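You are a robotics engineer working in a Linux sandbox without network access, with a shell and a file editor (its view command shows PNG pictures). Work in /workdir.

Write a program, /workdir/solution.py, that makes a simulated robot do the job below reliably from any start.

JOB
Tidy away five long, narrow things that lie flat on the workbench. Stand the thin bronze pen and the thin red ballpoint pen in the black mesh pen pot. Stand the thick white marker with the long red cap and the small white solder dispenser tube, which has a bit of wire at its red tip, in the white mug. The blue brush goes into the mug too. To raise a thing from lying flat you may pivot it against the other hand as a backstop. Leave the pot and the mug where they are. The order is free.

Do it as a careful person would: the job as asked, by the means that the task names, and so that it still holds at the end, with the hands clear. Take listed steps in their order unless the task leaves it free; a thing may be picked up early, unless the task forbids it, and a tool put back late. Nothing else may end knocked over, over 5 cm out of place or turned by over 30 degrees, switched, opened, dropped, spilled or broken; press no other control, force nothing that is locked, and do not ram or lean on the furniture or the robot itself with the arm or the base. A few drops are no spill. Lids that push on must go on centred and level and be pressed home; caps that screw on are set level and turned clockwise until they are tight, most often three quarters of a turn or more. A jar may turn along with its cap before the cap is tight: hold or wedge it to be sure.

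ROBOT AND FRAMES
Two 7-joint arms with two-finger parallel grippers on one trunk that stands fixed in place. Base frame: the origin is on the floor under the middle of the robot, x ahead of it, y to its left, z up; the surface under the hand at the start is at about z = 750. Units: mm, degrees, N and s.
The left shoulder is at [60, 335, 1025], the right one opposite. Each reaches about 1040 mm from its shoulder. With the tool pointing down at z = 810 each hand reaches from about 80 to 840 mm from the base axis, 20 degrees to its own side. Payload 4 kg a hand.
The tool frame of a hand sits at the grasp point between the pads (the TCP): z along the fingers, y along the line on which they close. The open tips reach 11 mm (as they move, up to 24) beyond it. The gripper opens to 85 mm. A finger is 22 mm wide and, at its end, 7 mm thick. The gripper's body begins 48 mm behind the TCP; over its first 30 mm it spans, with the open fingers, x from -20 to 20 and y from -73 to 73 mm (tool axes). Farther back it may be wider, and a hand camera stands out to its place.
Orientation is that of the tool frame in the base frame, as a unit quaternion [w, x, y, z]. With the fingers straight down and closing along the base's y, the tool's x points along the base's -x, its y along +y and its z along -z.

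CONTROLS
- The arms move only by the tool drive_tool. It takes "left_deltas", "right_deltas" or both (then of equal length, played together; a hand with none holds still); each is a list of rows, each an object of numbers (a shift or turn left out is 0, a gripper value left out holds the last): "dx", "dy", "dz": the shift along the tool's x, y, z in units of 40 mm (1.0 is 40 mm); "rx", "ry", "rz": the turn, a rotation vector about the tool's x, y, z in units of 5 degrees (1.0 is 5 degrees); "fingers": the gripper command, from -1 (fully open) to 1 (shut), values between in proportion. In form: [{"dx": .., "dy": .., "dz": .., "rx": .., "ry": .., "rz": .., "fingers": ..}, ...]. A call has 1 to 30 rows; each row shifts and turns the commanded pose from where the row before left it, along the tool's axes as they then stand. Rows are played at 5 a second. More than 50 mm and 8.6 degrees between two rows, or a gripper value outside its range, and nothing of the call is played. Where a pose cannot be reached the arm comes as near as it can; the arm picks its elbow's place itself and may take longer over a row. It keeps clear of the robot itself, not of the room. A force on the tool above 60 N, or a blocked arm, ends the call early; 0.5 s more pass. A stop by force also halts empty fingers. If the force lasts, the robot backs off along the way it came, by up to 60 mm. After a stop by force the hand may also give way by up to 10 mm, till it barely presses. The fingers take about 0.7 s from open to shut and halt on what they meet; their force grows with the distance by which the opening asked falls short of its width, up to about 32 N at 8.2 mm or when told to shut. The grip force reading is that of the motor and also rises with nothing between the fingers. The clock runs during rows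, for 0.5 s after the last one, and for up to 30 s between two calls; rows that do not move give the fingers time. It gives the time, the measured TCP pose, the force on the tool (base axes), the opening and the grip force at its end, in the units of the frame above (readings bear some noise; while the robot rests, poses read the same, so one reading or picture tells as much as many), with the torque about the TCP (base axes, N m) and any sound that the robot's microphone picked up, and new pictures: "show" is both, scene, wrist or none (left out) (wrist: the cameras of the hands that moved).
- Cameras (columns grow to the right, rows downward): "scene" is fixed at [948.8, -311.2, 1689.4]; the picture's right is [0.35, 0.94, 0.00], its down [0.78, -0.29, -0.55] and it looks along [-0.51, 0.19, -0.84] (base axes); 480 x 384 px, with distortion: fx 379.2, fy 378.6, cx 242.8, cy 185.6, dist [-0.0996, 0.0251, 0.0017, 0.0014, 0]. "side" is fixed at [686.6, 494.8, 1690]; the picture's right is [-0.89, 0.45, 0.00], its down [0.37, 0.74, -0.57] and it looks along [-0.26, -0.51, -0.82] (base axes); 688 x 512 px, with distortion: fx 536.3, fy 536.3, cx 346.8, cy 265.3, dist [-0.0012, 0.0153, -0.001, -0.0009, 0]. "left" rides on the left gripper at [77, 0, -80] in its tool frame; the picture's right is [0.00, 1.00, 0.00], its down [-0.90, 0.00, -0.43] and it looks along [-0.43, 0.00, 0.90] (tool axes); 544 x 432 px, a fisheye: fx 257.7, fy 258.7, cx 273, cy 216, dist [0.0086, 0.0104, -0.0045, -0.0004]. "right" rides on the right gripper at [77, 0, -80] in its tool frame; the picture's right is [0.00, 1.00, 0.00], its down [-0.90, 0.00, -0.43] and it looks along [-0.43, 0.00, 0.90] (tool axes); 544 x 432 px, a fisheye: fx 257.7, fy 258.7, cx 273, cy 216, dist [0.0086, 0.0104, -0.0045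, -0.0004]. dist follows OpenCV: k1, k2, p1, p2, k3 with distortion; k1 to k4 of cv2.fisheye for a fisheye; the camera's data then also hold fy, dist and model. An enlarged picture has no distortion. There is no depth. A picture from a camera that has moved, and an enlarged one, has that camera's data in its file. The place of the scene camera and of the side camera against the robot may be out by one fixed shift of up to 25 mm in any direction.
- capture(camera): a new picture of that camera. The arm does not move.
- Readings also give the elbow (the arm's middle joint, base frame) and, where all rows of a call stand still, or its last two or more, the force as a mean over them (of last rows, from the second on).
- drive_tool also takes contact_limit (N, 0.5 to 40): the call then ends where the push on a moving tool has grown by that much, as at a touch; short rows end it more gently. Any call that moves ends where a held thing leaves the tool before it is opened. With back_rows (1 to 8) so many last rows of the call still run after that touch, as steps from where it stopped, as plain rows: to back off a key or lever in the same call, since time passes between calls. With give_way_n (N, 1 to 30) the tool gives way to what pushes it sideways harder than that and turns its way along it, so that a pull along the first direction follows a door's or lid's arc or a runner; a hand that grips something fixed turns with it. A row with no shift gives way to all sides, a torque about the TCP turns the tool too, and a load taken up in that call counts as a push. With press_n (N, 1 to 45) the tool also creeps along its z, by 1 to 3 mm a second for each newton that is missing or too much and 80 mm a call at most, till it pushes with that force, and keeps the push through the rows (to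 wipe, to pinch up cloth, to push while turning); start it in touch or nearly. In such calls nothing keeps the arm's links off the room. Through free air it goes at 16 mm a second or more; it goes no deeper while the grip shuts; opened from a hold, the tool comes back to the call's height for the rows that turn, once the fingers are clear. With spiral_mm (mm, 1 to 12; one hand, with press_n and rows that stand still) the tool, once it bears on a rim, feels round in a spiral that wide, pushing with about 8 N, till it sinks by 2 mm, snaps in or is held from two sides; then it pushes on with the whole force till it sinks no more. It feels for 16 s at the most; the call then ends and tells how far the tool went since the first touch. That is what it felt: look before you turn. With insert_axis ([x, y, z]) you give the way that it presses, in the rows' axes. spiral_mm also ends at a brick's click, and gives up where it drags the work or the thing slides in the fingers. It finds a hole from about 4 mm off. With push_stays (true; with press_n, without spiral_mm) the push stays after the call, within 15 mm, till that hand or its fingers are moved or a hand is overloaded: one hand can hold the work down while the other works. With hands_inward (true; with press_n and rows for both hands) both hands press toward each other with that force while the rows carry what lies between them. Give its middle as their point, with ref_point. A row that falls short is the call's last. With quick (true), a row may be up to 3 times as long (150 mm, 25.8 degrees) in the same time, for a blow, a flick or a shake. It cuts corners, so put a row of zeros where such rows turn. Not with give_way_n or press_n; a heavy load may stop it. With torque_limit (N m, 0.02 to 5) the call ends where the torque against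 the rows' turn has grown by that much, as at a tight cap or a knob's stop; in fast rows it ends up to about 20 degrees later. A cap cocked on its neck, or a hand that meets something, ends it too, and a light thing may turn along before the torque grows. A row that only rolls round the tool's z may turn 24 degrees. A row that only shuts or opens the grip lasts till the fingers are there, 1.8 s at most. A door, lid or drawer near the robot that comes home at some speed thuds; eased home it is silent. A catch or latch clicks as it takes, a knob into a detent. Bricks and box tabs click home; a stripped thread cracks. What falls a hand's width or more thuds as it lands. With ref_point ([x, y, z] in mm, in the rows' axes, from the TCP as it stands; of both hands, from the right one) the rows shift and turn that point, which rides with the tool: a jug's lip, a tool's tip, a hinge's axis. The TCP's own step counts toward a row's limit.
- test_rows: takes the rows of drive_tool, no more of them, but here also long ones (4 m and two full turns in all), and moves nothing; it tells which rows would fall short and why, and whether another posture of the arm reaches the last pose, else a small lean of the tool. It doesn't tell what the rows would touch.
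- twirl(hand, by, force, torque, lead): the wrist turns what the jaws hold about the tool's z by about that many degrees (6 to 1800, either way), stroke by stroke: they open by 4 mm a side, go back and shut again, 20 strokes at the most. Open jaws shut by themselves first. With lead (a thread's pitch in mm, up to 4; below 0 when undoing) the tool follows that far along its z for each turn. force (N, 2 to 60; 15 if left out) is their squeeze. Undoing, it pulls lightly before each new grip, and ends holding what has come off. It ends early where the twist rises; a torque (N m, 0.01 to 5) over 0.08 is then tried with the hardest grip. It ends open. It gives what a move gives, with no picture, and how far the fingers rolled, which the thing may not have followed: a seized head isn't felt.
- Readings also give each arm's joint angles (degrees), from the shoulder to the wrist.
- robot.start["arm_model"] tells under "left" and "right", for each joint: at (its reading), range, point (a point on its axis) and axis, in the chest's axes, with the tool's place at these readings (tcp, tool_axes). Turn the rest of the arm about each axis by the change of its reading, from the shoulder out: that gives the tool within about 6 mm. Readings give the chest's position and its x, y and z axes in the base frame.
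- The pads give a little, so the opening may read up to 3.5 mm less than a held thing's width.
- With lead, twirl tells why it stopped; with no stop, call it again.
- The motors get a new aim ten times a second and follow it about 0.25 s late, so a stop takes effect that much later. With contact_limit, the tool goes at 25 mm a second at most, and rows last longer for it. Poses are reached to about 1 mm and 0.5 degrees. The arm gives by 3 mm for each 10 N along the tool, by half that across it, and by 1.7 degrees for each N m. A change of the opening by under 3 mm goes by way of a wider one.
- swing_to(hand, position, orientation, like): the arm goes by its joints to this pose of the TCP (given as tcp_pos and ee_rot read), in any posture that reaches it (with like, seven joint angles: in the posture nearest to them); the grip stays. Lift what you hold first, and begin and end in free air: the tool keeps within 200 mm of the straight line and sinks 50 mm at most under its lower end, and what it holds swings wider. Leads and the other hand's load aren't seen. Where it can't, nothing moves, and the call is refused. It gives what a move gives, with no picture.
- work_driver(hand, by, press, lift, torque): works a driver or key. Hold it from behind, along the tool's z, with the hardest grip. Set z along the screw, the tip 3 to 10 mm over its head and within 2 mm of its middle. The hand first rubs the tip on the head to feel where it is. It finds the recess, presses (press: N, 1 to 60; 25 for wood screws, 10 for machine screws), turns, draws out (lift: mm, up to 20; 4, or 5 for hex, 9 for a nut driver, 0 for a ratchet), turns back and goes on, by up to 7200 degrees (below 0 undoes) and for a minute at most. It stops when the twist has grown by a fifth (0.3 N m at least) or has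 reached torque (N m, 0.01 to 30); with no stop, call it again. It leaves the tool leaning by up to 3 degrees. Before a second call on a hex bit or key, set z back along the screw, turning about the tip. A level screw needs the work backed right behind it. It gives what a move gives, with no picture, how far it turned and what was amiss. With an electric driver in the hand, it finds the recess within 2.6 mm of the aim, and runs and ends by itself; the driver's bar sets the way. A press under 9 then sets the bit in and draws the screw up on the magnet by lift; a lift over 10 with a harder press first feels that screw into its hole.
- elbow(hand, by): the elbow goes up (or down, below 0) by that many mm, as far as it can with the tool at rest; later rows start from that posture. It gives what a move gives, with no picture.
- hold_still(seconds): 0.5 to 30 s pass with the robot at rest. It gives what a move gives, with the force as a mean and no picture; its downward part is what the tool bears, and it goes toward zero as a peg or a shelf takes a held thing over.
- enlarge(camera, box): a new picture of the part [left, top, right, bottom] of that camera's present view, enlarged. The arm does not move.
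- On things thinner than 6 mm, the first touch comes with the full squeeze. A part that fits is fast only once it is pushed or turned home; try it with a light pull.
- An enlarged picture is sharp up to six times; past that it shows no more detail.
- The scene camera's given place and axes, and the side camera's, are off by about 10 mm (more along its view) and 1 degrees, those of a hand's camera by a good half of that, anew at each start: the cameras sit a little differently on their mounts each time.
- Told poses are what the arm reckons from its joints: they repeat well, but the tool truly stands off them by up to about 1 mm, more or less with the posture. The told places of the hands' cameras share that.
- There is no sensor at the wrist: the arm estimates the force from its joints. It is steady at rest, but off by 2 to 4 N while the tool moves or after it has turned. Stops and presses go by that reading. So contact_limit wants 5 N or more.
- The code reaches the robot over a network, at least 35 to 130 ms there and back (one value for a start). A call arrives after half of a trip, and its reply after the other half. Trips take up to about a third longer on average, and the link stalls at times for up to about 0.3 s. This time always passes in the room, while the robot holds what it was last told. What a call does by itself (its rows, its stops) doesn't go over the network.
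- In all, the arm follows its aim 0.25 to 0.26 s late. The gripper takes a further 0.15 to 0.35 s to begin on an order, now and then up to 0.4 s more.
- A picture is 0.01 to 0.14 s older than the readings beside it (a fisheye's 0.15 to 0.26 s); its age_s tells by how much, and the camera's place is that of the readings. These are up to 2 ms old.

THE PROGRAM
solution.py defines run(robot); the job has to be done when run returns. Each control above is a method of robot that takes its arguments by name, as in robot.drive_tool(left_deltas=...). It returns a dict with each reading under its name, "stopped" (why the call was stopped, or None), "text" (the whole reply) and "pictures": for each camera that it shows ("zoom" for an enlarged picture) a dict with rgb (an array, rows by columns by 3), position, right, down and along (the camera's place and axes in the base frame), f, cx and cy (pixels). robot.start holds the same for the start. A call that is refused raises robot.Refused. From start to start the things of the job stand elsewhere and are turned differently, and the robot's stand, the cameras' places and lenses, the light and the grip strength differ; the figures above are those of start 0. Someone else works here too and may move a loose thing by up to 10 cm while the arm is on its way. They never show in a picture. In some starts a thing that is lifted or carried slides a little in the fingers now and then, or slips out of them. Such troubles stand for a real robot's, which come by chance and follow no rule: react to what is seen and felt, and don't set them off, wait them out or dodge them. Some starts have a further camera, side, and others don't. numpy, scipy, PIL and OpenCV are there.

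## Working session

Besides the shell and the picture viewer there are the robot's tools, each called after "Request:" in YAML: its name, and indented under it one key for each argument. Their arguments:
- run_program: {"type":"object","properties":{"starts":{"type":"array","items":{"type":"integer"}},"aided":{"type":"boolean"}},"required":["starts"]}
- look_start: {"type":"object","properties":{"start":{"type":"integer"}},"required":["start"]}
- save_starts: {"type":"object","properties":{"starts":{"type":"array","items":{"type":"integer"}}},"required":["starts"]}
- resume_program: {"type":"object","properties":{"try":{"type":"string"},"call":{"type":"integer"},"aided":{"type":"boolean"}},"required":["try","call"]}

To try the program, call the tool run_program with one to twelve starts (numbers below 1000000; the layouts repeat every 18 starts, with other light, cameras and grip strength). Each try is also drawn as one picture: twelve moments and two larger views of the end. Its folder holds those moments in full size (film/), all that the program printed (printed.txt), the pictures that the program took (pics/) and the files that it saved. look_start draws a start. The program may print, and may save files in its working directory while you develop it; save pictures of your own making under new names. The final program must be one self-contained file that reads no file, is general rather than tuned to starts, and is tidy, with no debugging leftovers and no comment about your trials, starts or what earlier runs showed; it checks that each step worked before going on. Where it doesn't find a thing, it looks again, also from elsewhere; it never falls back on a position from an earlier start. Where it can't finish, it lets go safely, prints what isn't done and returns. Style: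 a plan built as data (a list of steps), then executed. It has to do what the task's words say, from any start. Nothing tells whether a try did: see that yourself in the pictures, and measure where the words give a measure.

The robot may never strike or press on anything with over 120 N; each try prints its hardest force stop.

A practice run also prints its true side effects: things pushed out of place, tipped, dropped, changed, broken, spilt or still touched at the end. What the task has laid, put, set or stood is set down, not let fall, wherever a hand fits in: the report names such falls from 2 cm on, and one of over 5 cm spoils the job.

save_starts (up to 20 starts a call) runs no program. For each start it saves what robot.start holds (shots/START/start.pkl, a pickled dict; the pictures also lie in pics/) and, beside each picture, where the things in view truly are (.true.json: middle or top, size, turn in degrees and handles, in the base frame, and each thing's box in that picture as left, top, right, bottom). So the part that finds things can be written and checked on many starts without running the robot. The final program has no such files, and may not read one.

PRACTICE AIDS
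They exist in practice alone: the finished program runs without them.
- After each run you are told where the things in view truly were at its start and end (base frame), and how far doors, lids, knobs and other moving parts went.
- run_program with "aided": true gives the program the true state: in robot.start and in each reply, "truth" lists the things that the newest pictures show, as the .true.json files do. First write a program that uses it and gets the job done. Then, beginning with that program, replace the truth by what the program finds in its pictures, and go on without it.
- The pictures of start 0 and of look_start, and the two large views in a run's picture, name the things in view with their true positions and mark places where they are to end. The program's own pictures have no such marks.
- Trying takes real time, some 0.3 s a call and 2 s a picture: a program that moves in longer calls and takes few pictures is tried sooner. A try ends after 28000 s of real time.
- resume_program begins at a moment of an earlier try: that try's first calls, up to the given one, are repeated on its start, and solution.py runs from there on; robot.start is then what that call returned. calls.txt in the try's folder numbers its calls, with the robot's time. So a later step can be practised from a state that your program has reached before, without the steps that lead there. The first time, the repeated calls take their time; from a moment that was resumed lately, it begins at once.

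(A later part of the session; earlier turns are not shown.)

```bash
cd /workdir; cat src/b_see.py src/c_world.py
```

```text
# ---------------------------------------------------------------- seeing

def ramp(x, zero, one):
    return np.clip((x - zero) / (one - zero), 0, 1)


def disc(radius):
    return cv2.getStructuringElement(cv2.MORPH_ELLIPSE, (2 * radius + 1, 2 * radius + 1))


def wood_colour(rgb):
    """The logarithm of the bench's colour in a picture, against which other colours are judged."""
    colours = np.log(rgb[::3, ::3].reshape(-1, 3) + 6.0)
    red, green, blue = colours.T
    wooden = (abs(red - green - 0.18) < 0.16) & (abs(green - blue - 0.33) < 0.25) & (green > np.log(90))
    return np.median(colours[wooden], axis=0) if wooden.mean() > 0.04 else np.log([225.0, 200.0, 167.0])


class View:
    """A hand camera's picture. `mount` corrects the camera's told place: a shift and a turn in its own axes."""

    def __init__(self, picture, mount):
        self.picture, self.mount, self.rgb = picture, mount, picture["rgb"]
        axes = np.array([picture[key] for key in ("right", "down", "along")])
        self.position = picture["position"] + mount[:3] @ axes
        self.axes = Rotation.from_rotvec(mount[3:], degrees=True).as_matrix() @ axes
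        self.focal = np.array([picture["f"], picture.get("fy", picture["f"])])
        self.middle = np.array([picture["cx"], picture["cy"]])
        self.lens = np.r_[picture["dist"][::-1], 1] if "dist" in picture else None

    def project(self, points):
        local = (points - self.position) @ self.axes.T
        if self.lens is None:
            return self.middle + self.focal * local[..., :2] / np.maximum(local[..., 2:], 1)
        off = np.hypot(local[..., :1], local[..., 1:2]) + 1e-9
        angle = np.arctan2(off, local[..., 2:])
        return self.middle + self.focal * local[..., :2] * (angle * np.polyval(self.lens, angle ** 2) / off)

    def on_bench(self, pixels):
        spread = (pixels - self.middle) / self.focal
        angle = off = np.linalg.norm(spread, axis=-1, keepdims=True)
        for _ in range(4):
            angle = off / np.polyval(self.lens, angle ** 2)
        ray = np.concatenate([spread / off * np.sin(angle), np.cos(angle)], axis=-1) @ self.axes
        return self.position + ray * (BENCH - self.position[2]) / ray[..., 2:]

    def showing(self, centres, radii):
        """A mask of where these balls show."""
        mask, sight = np.zeros(self.rgb.shape[:2], np.uint8), centres - self.position
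        for pixel, radius, ahead in zip(self.project(centres), radii * self.focal[0] / np.linalg.norm(sight, axis=1), sight @ self.axes[2]):
            if ahead > 0:
                cv2.circle(mask, tuple(np.int32(pixel.round())), round(radius), 1, -1)
        return mask

    def without(self, thing):
        """The same view, blind where a thing shows."""
        view = copy(self)
        view.open = self.open * (1 - self.showing(thing.spine, thing.kind.radii + 1))
        return view

    @cached_property
    def open(self):
        """1 where neither the fingers nor the lens's dark corners are in the way."""
        rows, columns = np.indices(self.rgb.shape[:2])
        if self.lens is None:
            return np.ones(rows.shape, np.float32)
        mask = np.float32(np.hypot(columns - self.middle[0], rows - self.middle[1]) < 1.04 * self.focal[0])
        for box, mirror in product(hand_boxes(self.picture["opening"])[:-3], (1, -1)):
            pixels = self.project(self.from_tool(box_points(box, 15) * [1, mirror, 1]))
            cv2.fillConvexPoly(mask, cv2.convexHull(pixels.astype(np.int32)), 0)
        return mask

    def from_tool(self, points):
        return self.picture["tcp"] + points @ self.picture["tool"].T

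    def sample(self, image, points):
        """An image's values where the points show in it; 0 outside."""
        pixels = self.project(points).astype(np.float32).reshape(1, -1, 2)
        values = [cv2.remap(image, pixels[:, i:i + 30000], None, cv2.INTER_LINEAR)[0] for i in range(0, pixels.shape[1], 30000)]
        return np.concatenate(values).reshape(points.shape[:-1] + image.shape[2:])

    @cached_property
    def tones(self):
        """Lightness, redness and yellowness relative to the wood."""
        smooth = cv2.GaussianBlur(self.rgb.astype(np.float32), None, 0.6 if self.lens is not None else 1.5)
        red, green, blue = np.moveaxis(np.log(smooth + 6) - wood_colour(self.rgb), 2, 0)
        return np.dstack([green, red - green, green - blue]).astype(np.float32)

    @cached_property
    def colours(self):
        """How well each pixel passes for each colour, from 0 to 1."""
        light, red, yellow = np.moveaxis(self.tones, 2, 0)
        warm = red + yellow
        return {
            "red": ramp(red, 0.05, 0.35) * ramp(yellow, 0.08, -0.08),
            "blue": ramp(red, -0.25, -0.45) * ramp(yellow, -0.38, -0.55) * ramp(light, -2.0, -1.5),
            "white": ramp(warm, -0.1, -0.27) * ramp(warm, -1.0, -0.7) * ramp(red, 0.15, 0) * ramp(light, -1.6, -0.7),
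            "dark": ramp(light, -0.1, -0.5) * ramp(red, 0.3, 0.15) * ramp(warm, -1.1, -0.8),
            "black": ramp(light, -0.45, -0.95) * ramp(red, 0.4, 0.15) * ramp(warm, -1.3, -0.9),
            "bronze": ramp(warm, -0.15, 0.05) * ramp(yellow, -0.14, -0.02) * ramp(red, 0.6, 0.4) * ramp(light, 0.15, -0.15)}

    def bare(self, shadowed):
        """Masks of the bare wood and of the bare dark mat. Where `shadowed` is set, faint marks are taken for shadows."""
        light, red, yellow = np.moveaxis(self.tones, 2, 0)
        around = (cv2.medianBlur(np.uint8(np.clip(128 + 100 * self.tones, 0, 255)), 21) - 127.5) / 100
        lighter, redder, yellower = np.moveaxis(cv2.GaussianBlur(self.tones - around, None, 0.7), 2, 0)
        wood = (light > -0.75) & (abs(red) < 0.2) & (yellow < 0.35) & (red + yellow > -0.3 - 1.2 * np.maximum(light, 0))
        even = (lighter > -0.2) & (redder + yellower + 0.7 * lighter > -0.085)
        wood = cv2.morphologyEx(wood & (even | shadowed), cv2.MORPH_OPEN, disc(2))
        _, blots, sizes, _ = cv2.connectedComponentsWithStats(1 - wood)
        mat = (light < -1.2) & (red + yellow < -0.9) & (abs(light - cv2.blur(light, (7, 7))) < 0.25)
        mat = cv2.dilate(cv2.morphologyEx(np.uint8(mat), cv2.MORPH_OPEN, disc(9)), disc(7))
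        return wood | (sizes[:, cv2.CC_STAT_AREA] < 6)[blots], mat


def bench_grid(corner, size, step):
    x, y = np.meshgrid(*[np.arange(0, length, step) + start for start, length in zip(corner, size)])
    return np.dstack([x, y, np.full(x.shape, BENCH)])


def calibrate(views):
    """The mount correction with which the bench's grain falls on the same places in all of a camera's views."""
    step, corner = 1.5, np.mean([view.position[:2] for view in views], axis=0) - 450
    grid, mount = bench_grid(corner, (900, 900), step), np.zeros(6)
    usable = [(view.sample(cv2.erode(view.open, np.ones((21, 21)), borderValue=0), grid) > 0.9)
              & (np.linalg.norm(level(grid - view.position), axis=2) < 420) for view in views]

    def grain(view):
        grey = np.log(view.sample(view.rgb.mean(axis=2), grid) + 10)
        detail = cv2.GaussianBlur(grey, None, 1) - cv2.GaussianBlur(grey, None, 6)
        return np.clip(128 + 50 * detail / (np.sqrt(cv2.GaussianBlur(detail ** 2, None, 8)) + 0.01), 0, 255).astype(np.uint8)

    def misfit(mount):
        moved = [View(view.picture, mount) for view in views]
        return np.concatenate([(moved[i].on_bench(a) - moved[j].on_bench(b))[:, :2].ravel() for i, j, a, b in pairs]
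                              + [mount / [15, 15, 15, 2, 2, 2]])

    for levels, slack in ((3, 2.0), (1, 0.5)):
        moved, pairs = [View(view.picture, mount) for view in views], []
        images = [grain(view) for view in moved]
        for i, j in combinations(range(len(views)), 2):
            spots = cv2.goodFeaturesToTrack(images[i], 250, 0.02, 12, mask=np.uint8(usable[i] & usable[j]), blockSize=9)
            if spots is None:
                continue
            others, found, error = cv2.calcOpticalFlowPyrLK(images[i], images[j], spots, None, maxLevel=levels)
            good = (found[:, 0] > 0) & (error[:, 0] < 22)
            a, b = [np.c_[corner + step * cells[good, 0], np.full(good.sum(), BENCH)] for cells in (spots, others)]
            pairs.append((i, j, moved[i].project(a), moved[j].project(b)))
        for scale in (2 * slack, 0.7 * slack):
            mount = least_squares(misfit, mount, loss="cauchy", f_scale=scale, x_scale=[8, 8, 8, 1, 1, 1], max_nfev=25, ftol=1e-5).x
    return mount


def outline_match(views, points, tangents, widths, colours, cup=None):
    """For points along a rod: from 0 to 1, how far the views show its colour there, set off on both sides.
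    `cup` is the middle of a rim and its radius, for a rod that can only be seen through that rim."""
    total, weight, widths = 0.02, 0.2, widths[:, None]
    for view in views:
        sight = view.position - points
        distance = np.linalg.norm(sight, axis=-1, keepdims=True)
        side = np.cross(tangents, sight / distance)
        slant = np.linalg.norm(side, axis=-1, keepdims=True) + 1e-6
        side = side / slant
        front = points + 0.4 * widths * np.cross(side, tangents)
        within, beyond = 0.3 * widths * side, (widths / 2 + 1.4 + 1.5 * distance / view.focal[0]) * side
        inner, outer = np.stack([front + within, front - within]), np.stack([points + beyond, points - beyond])
        steps = (view.sample(view.tones, inner) - view.sample(view.tones, outer)) * [1, 1.6, 1.6]
        ridge = np.maximum(0, steps.prod(axis=0).sum(axis=-1))
        coloured = np.zeros(ridge.shape)
        for colour in set(colours):
            coloured[..., colours == colour] = np.sqrt(view.sample(view.colours[colour], inner[..., colours == colour, :]).prod(axis=0))
        seen = view.sample(view.open, front) * np.minimum(1, 4 * slant[..., 0]) * np.minimum(1, 330 / distance[..., 0]) ** 3
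        if cup:
            crossing = points + sight * np.maximum(0, cup[0][2] - points[..., 2:]) / sight[..., 2:]
            seen = seen * ((points[..., 2] > cup[0][2]) | (np.linalg.norm(crossing - cup[0], axis=-1) < cup[1]))
        total, weight = total + seen * coloured * ridge / (ridge + 0.05), weight + seen
    return total / weight


def likeness(views, guesses, cup=None):
    """From 0 to 1, how well each guess at a thing matches the views."""
    places, widths, colours, part = guesses.kind.marks
    axes = guesses.axis[..., None, :]
    match = outline_match(views, guesses.centre[..., None, :] + places[:, None] * axes, axes, widths, colours, cup)
    parts = np.stack([match[..., part == number].mean(axis=-1) for number in range(-2, part.max() + 1)])
    return (0.7 * match[..., part >= 0].mean(axis=-1) + 0.3 * parts[2:].min(axis=0)) * (1 - 0.6 * parts[:2]).prod(axis=0)


def climb(score, start, steps, rounds=6):
    """The best score near `start`, and its parameters. `score` takes the parameters as columns."""
    best, steps = np.array(start, float), np.array(steps, float)
    moves = np.array(list(product((0, -1, 1, -2, 2) if len(best) < 4 else (0, -1, 1), repeat=len(best))))
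    for _ in range(rounds):
        guesses = best + moves * steps
        scores = score(*guesses.T)
        best, steps = guesses[scores.argmax()], steps * 0.62
    return float(scores.max()), best


def distinct_best(guesses, scores, apart, count):
    """The best rows of guesses, no two of them alike to within `apart` in every column."""
    guesses, chosen = guesses[np.argsort(-scores)], []
    while len(guesses) and len(chosen) < count:
        chosen.append(guesses[0])
        guesses = guesses[(np.abs(guesses - guesses[0]) > apart).any(axis=1)]
    return chosen


def fit_lying(views, thing):
    """The likeness and the place of a lying thing that is close to where it is thought to be."""
    score, best = climb(lambda *guess: likeness(views, lying(thing.name, *guess)),
                        (*thing.centre[:2], azimuth_of(thing.axis)), (2.5, 2.5, 2.5))
    return score, lying(thing.name, *best)


def within_reach(points):
    return (points[..., 0] > 200) & (np.hypot(points[..., 0], np.abs(points[..., 1]) - 200) < 860) & (np.abs(points[..., 1]) < 650)


def find_lying(views, name, others):
    """The likeness and the place of the best match for a lying thing anywhere in the views, but for where `others` are."""
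    kind, found = KINDS[name], []
    first, last, _, key = [part for part in kind.parts if part[3] not in ("white", "black")][-1]
    places, _, colours, part = kind.marks
    for view in views:
        grid = bench_grid(view.position[:2] - 420, (840, 840), 3.0) + (kind.height + 2) * UP
        shade, tones = view.sample(view.colours[key] * view.open, grid), view.sample(view.tones, grid)
        narrow = shade * np.linalg.norm(tones - cv2.blur(tones, (9, 9)), axis=2).clip(0, 0.3) * within_reach(grid)
        narrow *= shade - cv2.blur(shade, (13, 13)) > 0.1
        for other in others:
            ends = (other.spine[[0, -1], :2] - grid[0, 0, :2]) / 3
            cv2.line(narrow, *map(tuple, np.int32(ends.round())), 0, round(other.kind.width / 3) + 1)
        seeds = grid.reshape(-1, 3)[np.argsort(-narrow, axis=None)[:min(1500, 1 + (narrow > 0.04).sum())]]
        azimuths = np.tile(np.arange(0, 360, 5.0), len(seeds))
        centres, scores = np.repeat(seeds, 72, axis=0) - (first + last) / 2 * heading(azimuths), 1
        for place, colour in zip(places[part >= 0][::2], colours[::2]):
            scores = scores * (0.25 + view.sample(view.colours[colour], centres + place * heading(azimuths)))
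            keep = np.argsort(-scores)[:max(3000, int(0.7 * len(scores)))]
            centres, azimuths, scores = centres[keep], azimuths[keep], scores[keep]
        guesses = np.c_[centres[:, :2], azimuths]
        for guess in distinct_best(guesses, likeness([view], lying(name, *guesses.T)), (15, 15, 20), 3):
            found.append(fit_lying([view], lying(name, *guess))[1])
    found = sorted(found, key=lambda thing: -likeness(views, thing))[:3]
    return max((fit_lying(views, thing) for thing in found), key=lambda item: item[0])


def cup_likeness(views, name, x, y):
    """From 0 to 1, how well the views show the cup's rim, and under it the mug's wall or the mesh pot's solid base."""
    cup, around = CUPS[name], heading(np.arange(0, 360, 12.0))
    foot = np.stack(np.broadcast_arrays(x, y, BENCH), axis=-1)[..., None, :]
    rim = foot + (cup.rim - 1) * UP + (cup.inner + cup.outer + 1) / 2 * around
    match = outline_match(views, rim, np.cross(UP, around), np.full(30, 4.0), np.full(30, cup.colour)).mean(axis=-1)
    total, weight = 0, 0.05
    for view in views:
        if cup.mesh:
            points, beyond = [foot + (cup.outer + step) * around + cup.floor * UP for step in (-6, 4)]
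            step = np.linalg.norm(view.sample(view.tones, points) - view.sample(view.tones, beyond), axis=-1)
            shown = view.sample(view.colours[cup.colour], points) * ramp(step, 0.15, 0.5)
        else:
            points = foot + cup.inner * around + 65 * UP
            shown = view.sample(view.colours[cup.colour], points)
        seen = view.sample(view.open, points)
        total, weight = total + (shown * seen).mean(axis=-1), weight + seen.mean(axis=-1)
    return np.sqrt(match * ramp(total / weight, 0.15, 0.9)) if cup.mesh else match * ramp(total / weight, 0.1, 0.6)


def fit_cup(views, name, centre):
    score, best = climb(lambda x, y: cup_likeness(views, name, x, y), centre[:2], (2, 2), rounds=5)
    return score, np.r_[best, 0]


def find_cup(views, name):
    """The likeness and the place of the best match for a cup anywhere in the views."""
    cup, found = CUPS[name], []
    ring = np.abs(np.hypot(*np.mgrid[-25:26, -25:26]) * 2 - (cup.inner + cup.outer) / 2)
    kernel = np.where(ring < 2, 1 / (ring < 2).sum(), 0) - np.where(abs(ring - 6) < 1.5, 1 / (abs(ring - 6) < 1.5).sum(), 0)
    for view in views:
        grid = bench_grid(view.position[:2] - 330, (660, 660), 2.0) + (cup.rim - 2) * UP
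        ringed = cv2.filter2D(view.sample(view.colours[cup.colour] * view.open, grid), -1, kernel) * within_reach(grid)
        seeds = grid.reshape(-1, 3)[np.argsort(-ringed, axis=None)[:800], :2]
        found += distinct_best(seeds, cup_likeness([view], name, *seeds.T), (10, 10), 3)
    found = sorted(found, key=lambda centre: -cup_likeness(views, name, *centre))[:3]
    return max((fit_cup(views, name, centre) for centre in found), key=lambda item: item[0])


def find_handle(views, name, centre):
    """The azimuth of a cup's handle."""
    cup, azimuths = CUPS[name], np.arange(0, 360, 5.0)
    outward = heading(azimuths)[:, None]
    bend = np.radians(np.linspace(-20, 100, 7))[:, None]
    points = centre + (cup.outer + 10 + 23 * np.cos(bend)) * outward + (BENCH + 55 + 25 * np.sin(bend)) * UP
    tangents = np.cos(bend) * UP - np.sin(bend) * outward
    return azimuths[outline_match(views, points, tangents, np.full(7, 10.0), np.full(7, cup.colour)).mean(axis=1).argmax()]


def fit_standing(views, name, cup, centre, top):
    """The likeness and the place of a thing that stands in a cup, its head up if `top` is 1."""
    kind, shape = KINDS[name], CUPS[cup]
    room = shape.inner + 1 - kind.radii[[0, 14] if top > 0 else [-1, 6]]
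    floor, rim = centre + (BENCH + shape.floor + 1) * UP, centre + (BENCH + shape.rim) * UP

    def standing(*guess):
        foot, passage = np.stack([*guess[:2], 0 * guess[0]], axis=-1), np.stack([*guess[2:], 0 * guess[0]], axis=-1)
        rising = unit(rim + passage - floor - foot)
        return Thing(name, floor + foot + rising * kind.length / 2, top * rising)

    def score(*guess):
        fits = (np.hypot(*guess[:2]) < room[0] + 1) & (np.hypot(*guess[2:]) < room[1] + 1)
        return likeness(views, standing(*guess), (rim, shape.inner)) * fits

    feet, passages = [[(x, y) for x, y in product(np.arange(-32, 33, step), repeat=2) if np.hypot(x, y) < radius]
                      for step, radius in zip((6.4, 4.0), room + 1)]
    guesses = np.array([foot + passage for foot, passage in product(feet, passages)])
    value, best = max((climb(score, guess, (4, 4, 2.5, 2.5)) for guess in distinct_best(guesses, score(*guesses.T), 9, 3)),
                      key=lambda item: item[0])
    return value, standing(*best)


def edges_along(view, held):
    """The pattern of ends, bands and print along a held thing, which is given in the tool frame."""
    kind = held.kind
    places = np.arange(-kind.length / 2 - 6, kind.length / 2 + 7)
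    radii = np.interp(places, kind.places, kind.radii)[:, None]
    face = np.cross([0, 1, 0], held.axis)
    face = face * np.sign(face @ CAMERA)[..., None]
    points = held.centre[..., None, :] + places[:, None] * held.axis[..., None, :] + 0.7 * radii * face[..., None, :]
    tones = np.mean([view.sample(view.tones, view.from_tool(points + radii * [0, side, 0])) for side in (-0.45, -0.15, 0.15, 0.45)], axis=0)
    steps = (((tones[..., 2:, :] - tones[..., :-2, :]) * [1, 1.6, 1.6]) ** 2).sum(axis=-1)
    edges = steps / (steps + 0.04)
    return unit(edges - edges.mean(axis=-1, keepdims=True))


def fit_held(view, pattern, held, grip):
    """How well a held thing shows the pattern that it had when it was gripped, and where it now sits in the hand."""
    along, turn = np.array(list(product(np.arange(-24.0, 25), np.arange(-36, 36.1, 0.75)))).T
    scores = edges_along(view, held.slipped(grip, along, turn)) @ pattern
    best = (scores - 0.06 * np.log1p((along ** 2 + turn ** 2) / 9)).argmax()
    return scores[best], held.slipped(grip, along[best], turn[best])


# ---------------------------------------------------------------- what is known of the bench

class World:
    """The cups and the five things by their shapes; all else as the space that no view has shown to be empty."""
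    CORNER, SIZE, CELL = np.array([150.0, -750.0]), (950, 1500), 3.0

    def __init__(self):
        self.cups = {}      # name -> its axis, [x, y, 0]
        self.handles = {}   # cup -> the azimuth of its handle
        self.things = {}    # name -> Thing, where it was last seen
        self.inside = {}    # name -> the cup it stands in
        self.sights = []    # views, each with the distance of its pixels from what is not bare
        self.edge = 0.0     # x of the bench's near edge
        self.bulk = self.wood = None    # maps: the distance into clutter, and into bare wood

    def place_cup(self, cup, centre):
        """Move a cup, and with it what stands in it; return by how much."""
        shift, self.cups[cup] = centre - self.cups.get(cup, centre), centre
        for name in self.inside:
            if self.inside[name] == cup:
                self.things[name] = replace(self.things[name], centre=self.things[name].centre + shift)
        return shift

    def rings(self, without=None):
        """The cups and the things as upright rings: x, y, inner and outer radius, top."""
        rows = [(-1e4, 0, 0, 0, BENCH)]
        for name, centre in self.cups.items():
            cup = CUPS[name]
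            rows.append((*centre[:2], cup.inner, cup.outer, BENCH + cup.rim))
            for reach in np.arange(cup.outer + 12, cup.handle, 8):
                rows.append((*(centre + reach * heading(self.handles[name]))[:2], -1e3, 12, BENCH + cup.rim - 6))
        for name, thing in self.things.items():
            if name != without:
                rows += [(x, y, -1e3, radius, z + radius) for (x, y, z), radius in zip(thing.spine, thing.kind.radii)]
        return np.array(rows)

    def chart(self, views):
        """Note what these views show to be empty: all between a camera and the bare bench, or the floor before it."""
        grid = bench_grid(self.CORNER, self.SIZE, self.CELL)
        balls = np.array([(x, y, z, outer) for x, y, _, outer, top in self.rings()
                          for z in np.arange(top - outer / 2, BENCH, -outer - 5)]).reshape(-1, 4)
        centres, radii = balls[:, :3], balls[:, 3]
        masks = [view.bare(view.showing(centres, radii + 22)) for view in views]
        wooden = np.any([(view.sample(wood * view.open, grid) > 0.5) & (np.linalg.norm(grid - view.position, axis=2) < 600)
                         for view, (wood, _) in zip(views, masks)], axis=0).astype(np.uint8)
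        self.edge = grid[0, np.argmax(wooden[abs(grid[:, 0, 1] - 200) < 200].mean(axis=0) > 0.4), 0]
        self.sights = []
        for view, (wood, mat) in zip(views, masks):
            floor = view.on_bench(np.dstack(np.indices(wood.shape)[::-1]) + 0.01)
            empty = wood | mat | view.showing(centres, 1.1 * radii + 6) | ((floor[..., 0] < self.edge + 10) & (floor[..., 1] > -440))
            self.sights.append((view, cv2.distanceTransform(empty | (view.open == 0), cv2.DIST_L2, 3) * view.open))
        for thing in self.things.values():
            cv2.line(wooden, *map(tuple, np.int32((thing.spine[[0, -1], :2] - self.CORNER) / self.CELL)), 1, 10)
        clear = np.uint8(self.clearance(grid) > 1)
        self.bulk, self.wood = [self.CELL * cv2.distanceTransform(mask, cv2.DIST_L2, 3) for mask in (1 - clear, wooden & clear)]

    def read(self, chart, points):
        cells = np.int32((points[..., :2] - self.CORNER) / self.CELL + 0.5).clip(0, np.array(chart.shape[::-1]) - 1)
        return chart[cells[..., 1], cells[..., 0]]

    def clearance(self, points):
        """How much empty space has been seen around each point."""
        return np.max([view.sample(apart, points) * np.linalg.norm(points - view.position, axis=-1) / view.focal[0]
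                       for view, apart in self.sights], axis=0)

    def clutter_risk(self, points):
        """From 0 to 1, the risk that one of the points meets something else. Wide things are taken to be tall."""
        points = points[points[:, 0] > self.edge]
        heights = np.maximum(0, points[:, 2] - BENCH) / (38 + 3 * self.read(self.bulk, points))
        points, weights = points[heights < 3], 1 / (1 + heights[heights < 3] ** 3)
        return float((weights * ramp(self.clearance(points), 7, 1)).max()) if len(points) else 0.0

    def free_places(self, thing):
        """Ways to lay the thing on bare wood, the handiest first."""
        x, y, azimuth = np.array(list(product(self.edge + np.arange(85, 440, 25), range(-450, 480, 25), (90, -90, 135, -135, 45, -45)))).T
        spots = lying(thing.name, x, y, azimuth)
        lines = spots.centre[:, None] + np.linspace(-80, 80, 9)[:, None] * spots.axis[:, None]
        rooms = np.minimum(self.read(self.wood, lines).min(axis=1), 60)
        costs = np.linalg.norm(spots.centre - thing.centre, axis=1) - 4 * rooms + 50 * (abs(azimuth) != 90)
        rings = self.rings(without=thing.name)
        good = [i for i in np.flatnonzero(rooms > 28) if gap(lines[i], rings) > 35]
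        return [lying(thing.name, *spot) for spot in distinct_best(np.c_[x, y, azimuth][good], -costs[good], (45, 45, 20), 80)]
```

```bash
cd /workdir; cat src/d_plan.py src/e_hands.py
```

```text
# ---------------------------------------------------------------- planning

@dataclass(frozen=True)
class Hold:
    """A thing in a hand. `thing` is in the tool frame and held at `place`; `top` is 1 if its head is to go on top."""
    hand: str
    thing: Thing
    place: float
    top: int

    @property
    def foot(self):
        return self.thing.at(-self.top * self.thing.kind.length / 2)

    @property
    def upright_tilt(self):
        down = -self.top * self.thing.axis
        return np.degrees(np.arctan2(down[2], down[0])) - 90

    def seen_from(self, pose):
        return Thing(self.thing.name, pose.to_base(self.thing.centre), pose.axes @ self.thing.axis)


@dataclass(frozen=True)
class Pick:
    hold: Hold
    pose: Pose
    cost: float
    posture: np.ndarray = None  # the joints at the hover pose

    @property
    def hover(self):
        return self.pose.shifted(105 * UP)


def open_width(name):
    return KINDS[name].width + 18


def release_width(name):
    return KINDS[name].width + 7


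def withdrawal(pose):
    """The way of the opened fingers off a thing that they have stood in a cup."""
    back = pose.shifted(-35 * pose.axes[:, 2] + 25 * UP)
    return [back, back.shifted(90 * UP)]


def turned_to(start, pose):
    """The pose, with its azimuth counted on from that of `start` either way round; the shorter turn first."""
    spin = wrap(pose.azimuth - start.azimuth)
    return [replace(pose, azimuth=start.azimuth + turn) for turn in (spin, spin - np.copysign(360, spin)) if abs(turn) < 250]


class Planner:
    """Chooses grips and paths that the arms can follow and that keep clear of what is known."""

    def __init__(self, arms, world):
        self.arms, self.world = arms, world
        self.failed = []    # the poses of picks that came to nothing

    def ways_up(self, hand, pose, q):
        """Clear ways for an empty hand from a pose to the cruising height: the pose up there, and its joints."""
        arm, rings = self.arms[hand], self.world.rings()
        inward = unit(level(arm.shoulder - pose.p))
        if pose.p[2] > CRUISE - 25:
            yield pose, q
        for pull, share, rise in product((0, 70), (1, 0.5, 0), (0, 60)):
            high = Pose(pose.at_height(max(pose.p[2], CRUISE + rise)).p + pull * inward, pose.azimuth, share * pose.tilt)
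            path = path_through([pose, high])
            reached = arm.follow(q, path)
            if reached and (share == 1 and not pull or all(gap(step.to_base(hand_points(40)), rings) > 5 for step in path)):
                yield high, reached[0]

    def swing_is_clear(self, hand, first, last):
        """Whether the hand stays high and ahead of the trunk on the way between two postures."""
        for u in np.linspace(0, 1, 14)[1:-1]:
            p, axes, joints, _ = self.arms[hand].forward(first + (last - first) * u)
            points = p + hand_points(85)[::5] @ axes.T
            if points[:, 2].min() < BENCH + 175 or points[:, 0].min() < 110 or joints[3, 2] < BENCH + 300:
                return False
        return True

    def transfer(self, hand, start, q, pose, postures):
        """For an empty hand: the pose to rise to, the postures to swing through and the pose to come down from.
        To and from the far sides it goes by way of a posture that is drawn in, short of the tall gear."""
        rises = list(islice(self.ways_up(hand, start, q), 4))
        far_side = max(abs(start.p[1]), abs(pose.p[1])) > 550
        for drawn_in, goal in product((far_side, not far_side), postures):
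            for (high, last), (up, first) in product(self.ways_up(hand, pose, goal), rises):
                stops = [np.array([0, 5, 0, 85, 0, 90, (first[6] + last[6]) / 2])] * drawn_in + [last]
                if all(self.swing_is_clear(hand, a, b) for a, b in zip([first] + stops, stops)):
                    return up, stops, high
        raise Trouble(f"there is no clear way for the {hand} hand")

    def pick_at(self, thing, hand, place, top, tilt):
        """The grip with the pads' lower corner just over the bench, beside that place on the thing."""
        corner = level(thing.at(place)) + (BENCH + 0.8) * UP
        pose = Pose(corner, azimuth_of(-top * thing.axis), tilt).placed(np.array([-11.0, 0, TIP]), corner)
        hold = Hold(hand, Thing(thing.name, pose.to_tool(thing.centre), thing.axis @ pose.axes), place, top)
        points = pose.to_base(hand_points(open_width(thing.name)))
        clear = gap(points, self.world.rings(without=thing.name))
        return Pick(hold, pose, np.inf if clear < 4 else 2 * max(0, 14 - clear) + 100 * self.world.clutter_risk(points))

    def picks(self, thing, choices):
        """Grips that are clear and in reach, the best first, from (place, top, tilt, cost) choices."""
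        found = []
        for place, top, tilt, cost in choices:
            pick = self.pick_at(thing, None, place, top, tilt)
            cost += 10 * sum(np.linalg.norm(pose.p - pick.pose.p) < 6 for pose in self.failed)
            for hand, side in SIDE.items():
                across = max(0, -side * thing.centre[1])
                if np.isfinite(pick.cost) and across < 260:
                    found.append(replace(pick, hold=replace(pick.hold, hand=hand), cost=pick.cost + cost + across / 15))
        return sorted(found, key=lambda pick: pick.cost)

    def postured(self, pick):
        """The pick in each posture from which the arm gets down to the thing, and up to the cruising height."""
        hand, arm = pick.hold.hand, self.arms[pick.hold.hand]
        return [replace(pick, posture=q) for q in arm.postures(pick.hover)[:4]
                if arm.follow(q, path_through([pick.hover, pick.pose])) and next(self.ways_up(hand, pick.hover, q), None)]

    def carry_is_clear(self, hold, path):
        rings = self.world.rings(without=hold.thing.name)
        for pose in path:
            spine, points = hold.seen_from(pose).spine, pose.to_base(hand_points(open_width(hold.thing.name)))
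            if gap(points, rings) < 3 or spine[:, 2].min() < BENCH + 25 or gap(spine, rings) < hold.thing.kind.width / 2 + 3:
                return False
        return True

    def set_downs(self, hold, cup, blocked=(), keep=None):
        """For each side of the cup the best pose that stands the held thing in a free lane; the best first.
        `blocked` are points where its foot has met something, `keep` an azimuth to prefer."""
        kind, centre = hold.thing.kind, self.world.cups[cup]
        rings, points = self.world.rings(without=hold.thing.name), hand_points(release_width(hold.thing.name))
        hindrances = np.vstack([rings] + [(x, y, -1e3, 3, z) for x, y, z in blocked])
        floor = centre + (BENCH + CUPS[cup].floor + 1) * UP
        spots = floor + np.array([r * heading(a) for r in (0, 6, 12, 17, 22) for a in range(0, 360, 20 if r > 6 else 60 if r else 360)])
        outward, found = azimuth_of(centre - self.arms[hold.hand].shoulder), []
        for azimuth in range(-180, 180, 15):
            best = (np.inf, None)
            for lean, height in kind.stances:
                pose = Pose(floor, azimuth, hold.upright_tilt + lean).placed(hold.foot, height * UP)
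                spines = spots[:, None] + hold.seen_from(pose).spine
                lanes = (gaps(spines.reshape(-1, 3), hindrances).reshape(len(spots), -1) - kind.radii).min(axis=1)
                for i in np.argsort(-lanes)[:12]:
                    cost = 3 * max(0, 9 - lanes[i]) + height
                    if cost >= best[0]:
                        break
                    clear = gap(pose.to_base(points) + spots[i], rings)
                    cost += 2 * max(0, 10 - clear)
                    if clear > 2 and cost < best[0]:
                        best = (cost, pose.shifted(spots[i]))
            if best[1]:
                awkward = abs(abs(wrap(azimuth - outward)) - 100) / 15 if keep is None else abs(wrap(azimuth - keep)) ** 0.5
                found.append((best[0] + awkward, best[1]))
        return [pose for _, pose in sorted(found, key=lambda item: item[0])]

    def carry(self, hold, start, q, downs):
        """A route from `start` to over the first of the set-down poses that has one, and that pose; or None."""
        arm = self.arms[hold.hand]
        for end in (end for down in downs for end in turned_to(start, down)):
            over = end.shifted(150 * UP)
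            high = max(over.p[2], start.p[2])
            midway = Pose((start.p + over.p) / 2, (start.azimuth + end.azimuth) / 2, (start.tilt + end.tilt) / 2).at_height(high)
            away = level(midway.p - arm.shoulder)
            handy = midway.shifted(unit(away) * np.clip(np.linalg.norm(away), 470, 540) - away)
            routes = [[handy, over], [midway, over], [start.at_height(high), handy, over], [start.at_height(high), midway, over]]
            for route in [[over]] * bool(np.linalg.norm(over.p - start.p) < 60) + routes:
                legs = path_through([start] + route)
                if arm.follow(q, legs + path_through([over, end, *withdrawal(end)])) and self.carry_is_clear(hold, legs):
                    return route, end
        return None

    def standing(self, thing, cup, limit=np.inf, tries=10):
        """The best pick that costs less than `limit` and from which the thing can be stood in the cup; or None."""
        kind = thing.kind
        picks = self.picks(thing, [(place, 1 if place > kind.middle else -1, tilt, 3 * rank + cost)
                                   for rank, place in enumerate(kind.grips) for tilt, cost in ((52, 0), (44, 3), (36, 12))])
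        for ways in islice(filter(None, (self.postured(pick) for pick in picks if pick.cost < limit)), tries):
            downs = self.set_downs(ways[0].hold, cup)
            for pick in ways:
                if self.carry(pick.hold, pick.hover, pick.posture, downs):
                    return pick
        return None

    def laying(self, pick, spot):
        """The route from a pick to over the pose that lays its thing at `spot`, and that pose; or None."""
        hold = pick.hold
        lay = self.pick_at(spot, hold.hand, hold.place, hold.top, pick.pose.tilt)
        for end, height in product(turned_to(pick.pose, lay.pose) if lay.cost < 25 else [], (45, 105, 170)):
            route = [pick.pose.shifted(height * UP), end.shifted(height * UP)]
            path = path_through(route)
            whole = path_through([pick.hover, pick.pose, *route, end, end.shifted(105 * UP)])
            if (self.carry_is_clear(hold, path) and self.arms[hold.hand].follow(pick.posture, whole)
                    and self.world.clutter_risk(np.vstack([hold.seen_from(pose).spine for pose in path])) < 0.15):
                return route, end
        return None

    def relaying(self, thing, cup, limit=np.inf):
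        """A pick from above, a route and a pose that lay the thing where it is easy to stand up; or None."""
        middle = thing.kind.middle
        picks = self.picks(thing, [(middle + shift, top, tilt, abs(shift) / 4 + abs(tilt) / 4)
                                   for shift in (0, 14, -14, 28, -28) for top in (1, -1) for tilt in (0, 14, 28)])
        picks = list(islice((way for pick in picks if pick.cost < limit for way in self.postured(pick)), 8))
        for spot in self.world.free_places(thing) if picks else []:
            for pick in (pick for pick in picks if pick.cost < picks[0].cost + 12):
                way = SIDE[pick.hold.hand] * spot.centre[1] > -260 and self.laying(pick, spot)
                if way:
                    if self.standing(spot, cup, limit=20, tries=2):
                        return pick, *way
                    break
        return None


# ---------------------------------------------------------------- moving the hands

class Hands:
    """Drives the arms, and keeps the last readings and the commanded poses."""

    def __init__(self, robot):
        self.robot, self.state = robot, robot.start
        self.arms = {hand: Arm(robot.start, hand) for hand in SIDE}
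        self.aim = {hand: self.measured(hand) for hand in SIDE}

    def call(self, control, **arguments):
        try:
            return getattr(self.robot, control)(**arguments)
        except self.robot.Refused as refusal:
            raise Trouble(f"{control} was refused: {refusal}") from None

    def measured(self, hand):
        turn = Rotation.from_quat(np.roll(self.state[f"{hand}_ee_rot"], -1))
        return np.array(self.state[f"{hand}_tcp_pos"]), turn.as_matrix()

    def pose(self, hand, near=0.0):
        """The commanded pose, with its azimuth within half a turn of `near`."""
        p, axes = self.aim[hand]
        azimuth = near + wrap(azimuth_of(axes[:, 1]) + 90 - near)
        return Pose(p, azimuth, np.degrees(np.arctan2(axes[:, 2] @ heading(azimuth), -axes[2, 2])))

    def joints(self, hand):
        return np.array(self.state[f"{hand}_joint angles"])

    def opening(self, hand):
        return self.state[f"{hand}_opening"]

    def drive(self, hand, poses, step=36.0, turn=7.5, **options):
        """Go through the poses on straight legs; return why the arm stopped short, if it did."""
        path = path_through([self.pose(hand, near=poses[0].azimuth), *poses], step, turn)
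        for first in range(0, len(path), 30):
            (p, axes), rows = self.aim[hand], []
            for pose in path[first:first + 30]:
                shift = (pose.p - p) @ axes / 40
                spin = Rotation.from_matrix(axes.T @ pose.axes).as_rotvec(degrees=True) / 5
                rows.append(dict(zip(("dx", "dy", "dz", "rx", "ry", "rz"), map(float, [*shift, *spin]))))
                p, axes = pose.p, pose.axes
            self.state = self.call("drive_tool", **{f"{hand}_deltas": rows}, **options)
            reached = self.measured(hand)
            short = np.linalg.norm(reached[0] - p) > 6 or np.abs(reached[1] - axes).max() > 0.06
            stopped = self.state["stopped"] or ("the arm fell short" if short else None)
            self.aim[hand] = reached if stopped else (p, axes)
            if stopped:
                return stopped
        return None

    def go(self, hand, *poses, **options):
        stopped = self.drive(hand, poses, **options)
        if stopped:
            raise Trouble(f"the {hand} hand did not get there: {stopped}")

    def feel_down(self, hand, pose, force):
        """Go slowly to a pose below, or until something is met; return how much of the way is left."""
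        self.drive(hand, [pose], step=5, contact_limit=force)
        return float(np.linalg.norm(self.pose(hand).p - pose.p))

    def fingers(self, hand, opening):
        self.state = self.call("drive_tool", **{f"{hand}_deltas": [{"fingers": float(np.clip(1 - opening / 42.5, -1, 1))}]})

    def swing(self, hand, q):
        """Go to a posture by the joints, on a straight line in joint space."""
        arm, first = self.arms[hand], self.joints(hand)
        count = int(np.ceil(np.abs(q - first).max() / 70 + 1e-6))
        for u in np.arange(1, count + 1) / count:
            between = first + (q - first) * u
            p, axes = arm.forward(between)[:2]
            self.state = self.call("swing_to", hand=hand, position=p.tolist(), like=between.tolist(),
                                   orientation=np.roll(Rotation.from_matrix(axes).as_quat(), 1).tolist())
            self.aim[hand] = (p, axes)
            if self.state["stopped"] or np.abs(self.joints(hand) - between).max() > 25:
                self.aim[hand] = self.measured(hand)
                raise Trouble(f"the {hand} arm did not swing as planned: {self.state['stopped']}")

    def picture(self, hand, box=None):
        """A picture of a hand's camera or of a part of its view, placed by the arm's own readings."""
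        if box is None:
            self.state = self.call("hold_still", seconds=0.5)
            picture = self.call("capture", camera=hand)["pictures"][hand]
        else:
            picture = self.call("enlarge", camera=hand, box=box)["pictures"]["zoom"]
        p, axes = self.measured(hand)
        return {**picture, "position": p + axes @ CAMERA, "tcp": p, "tool": axes, "opening": self.opening(hand)}
```

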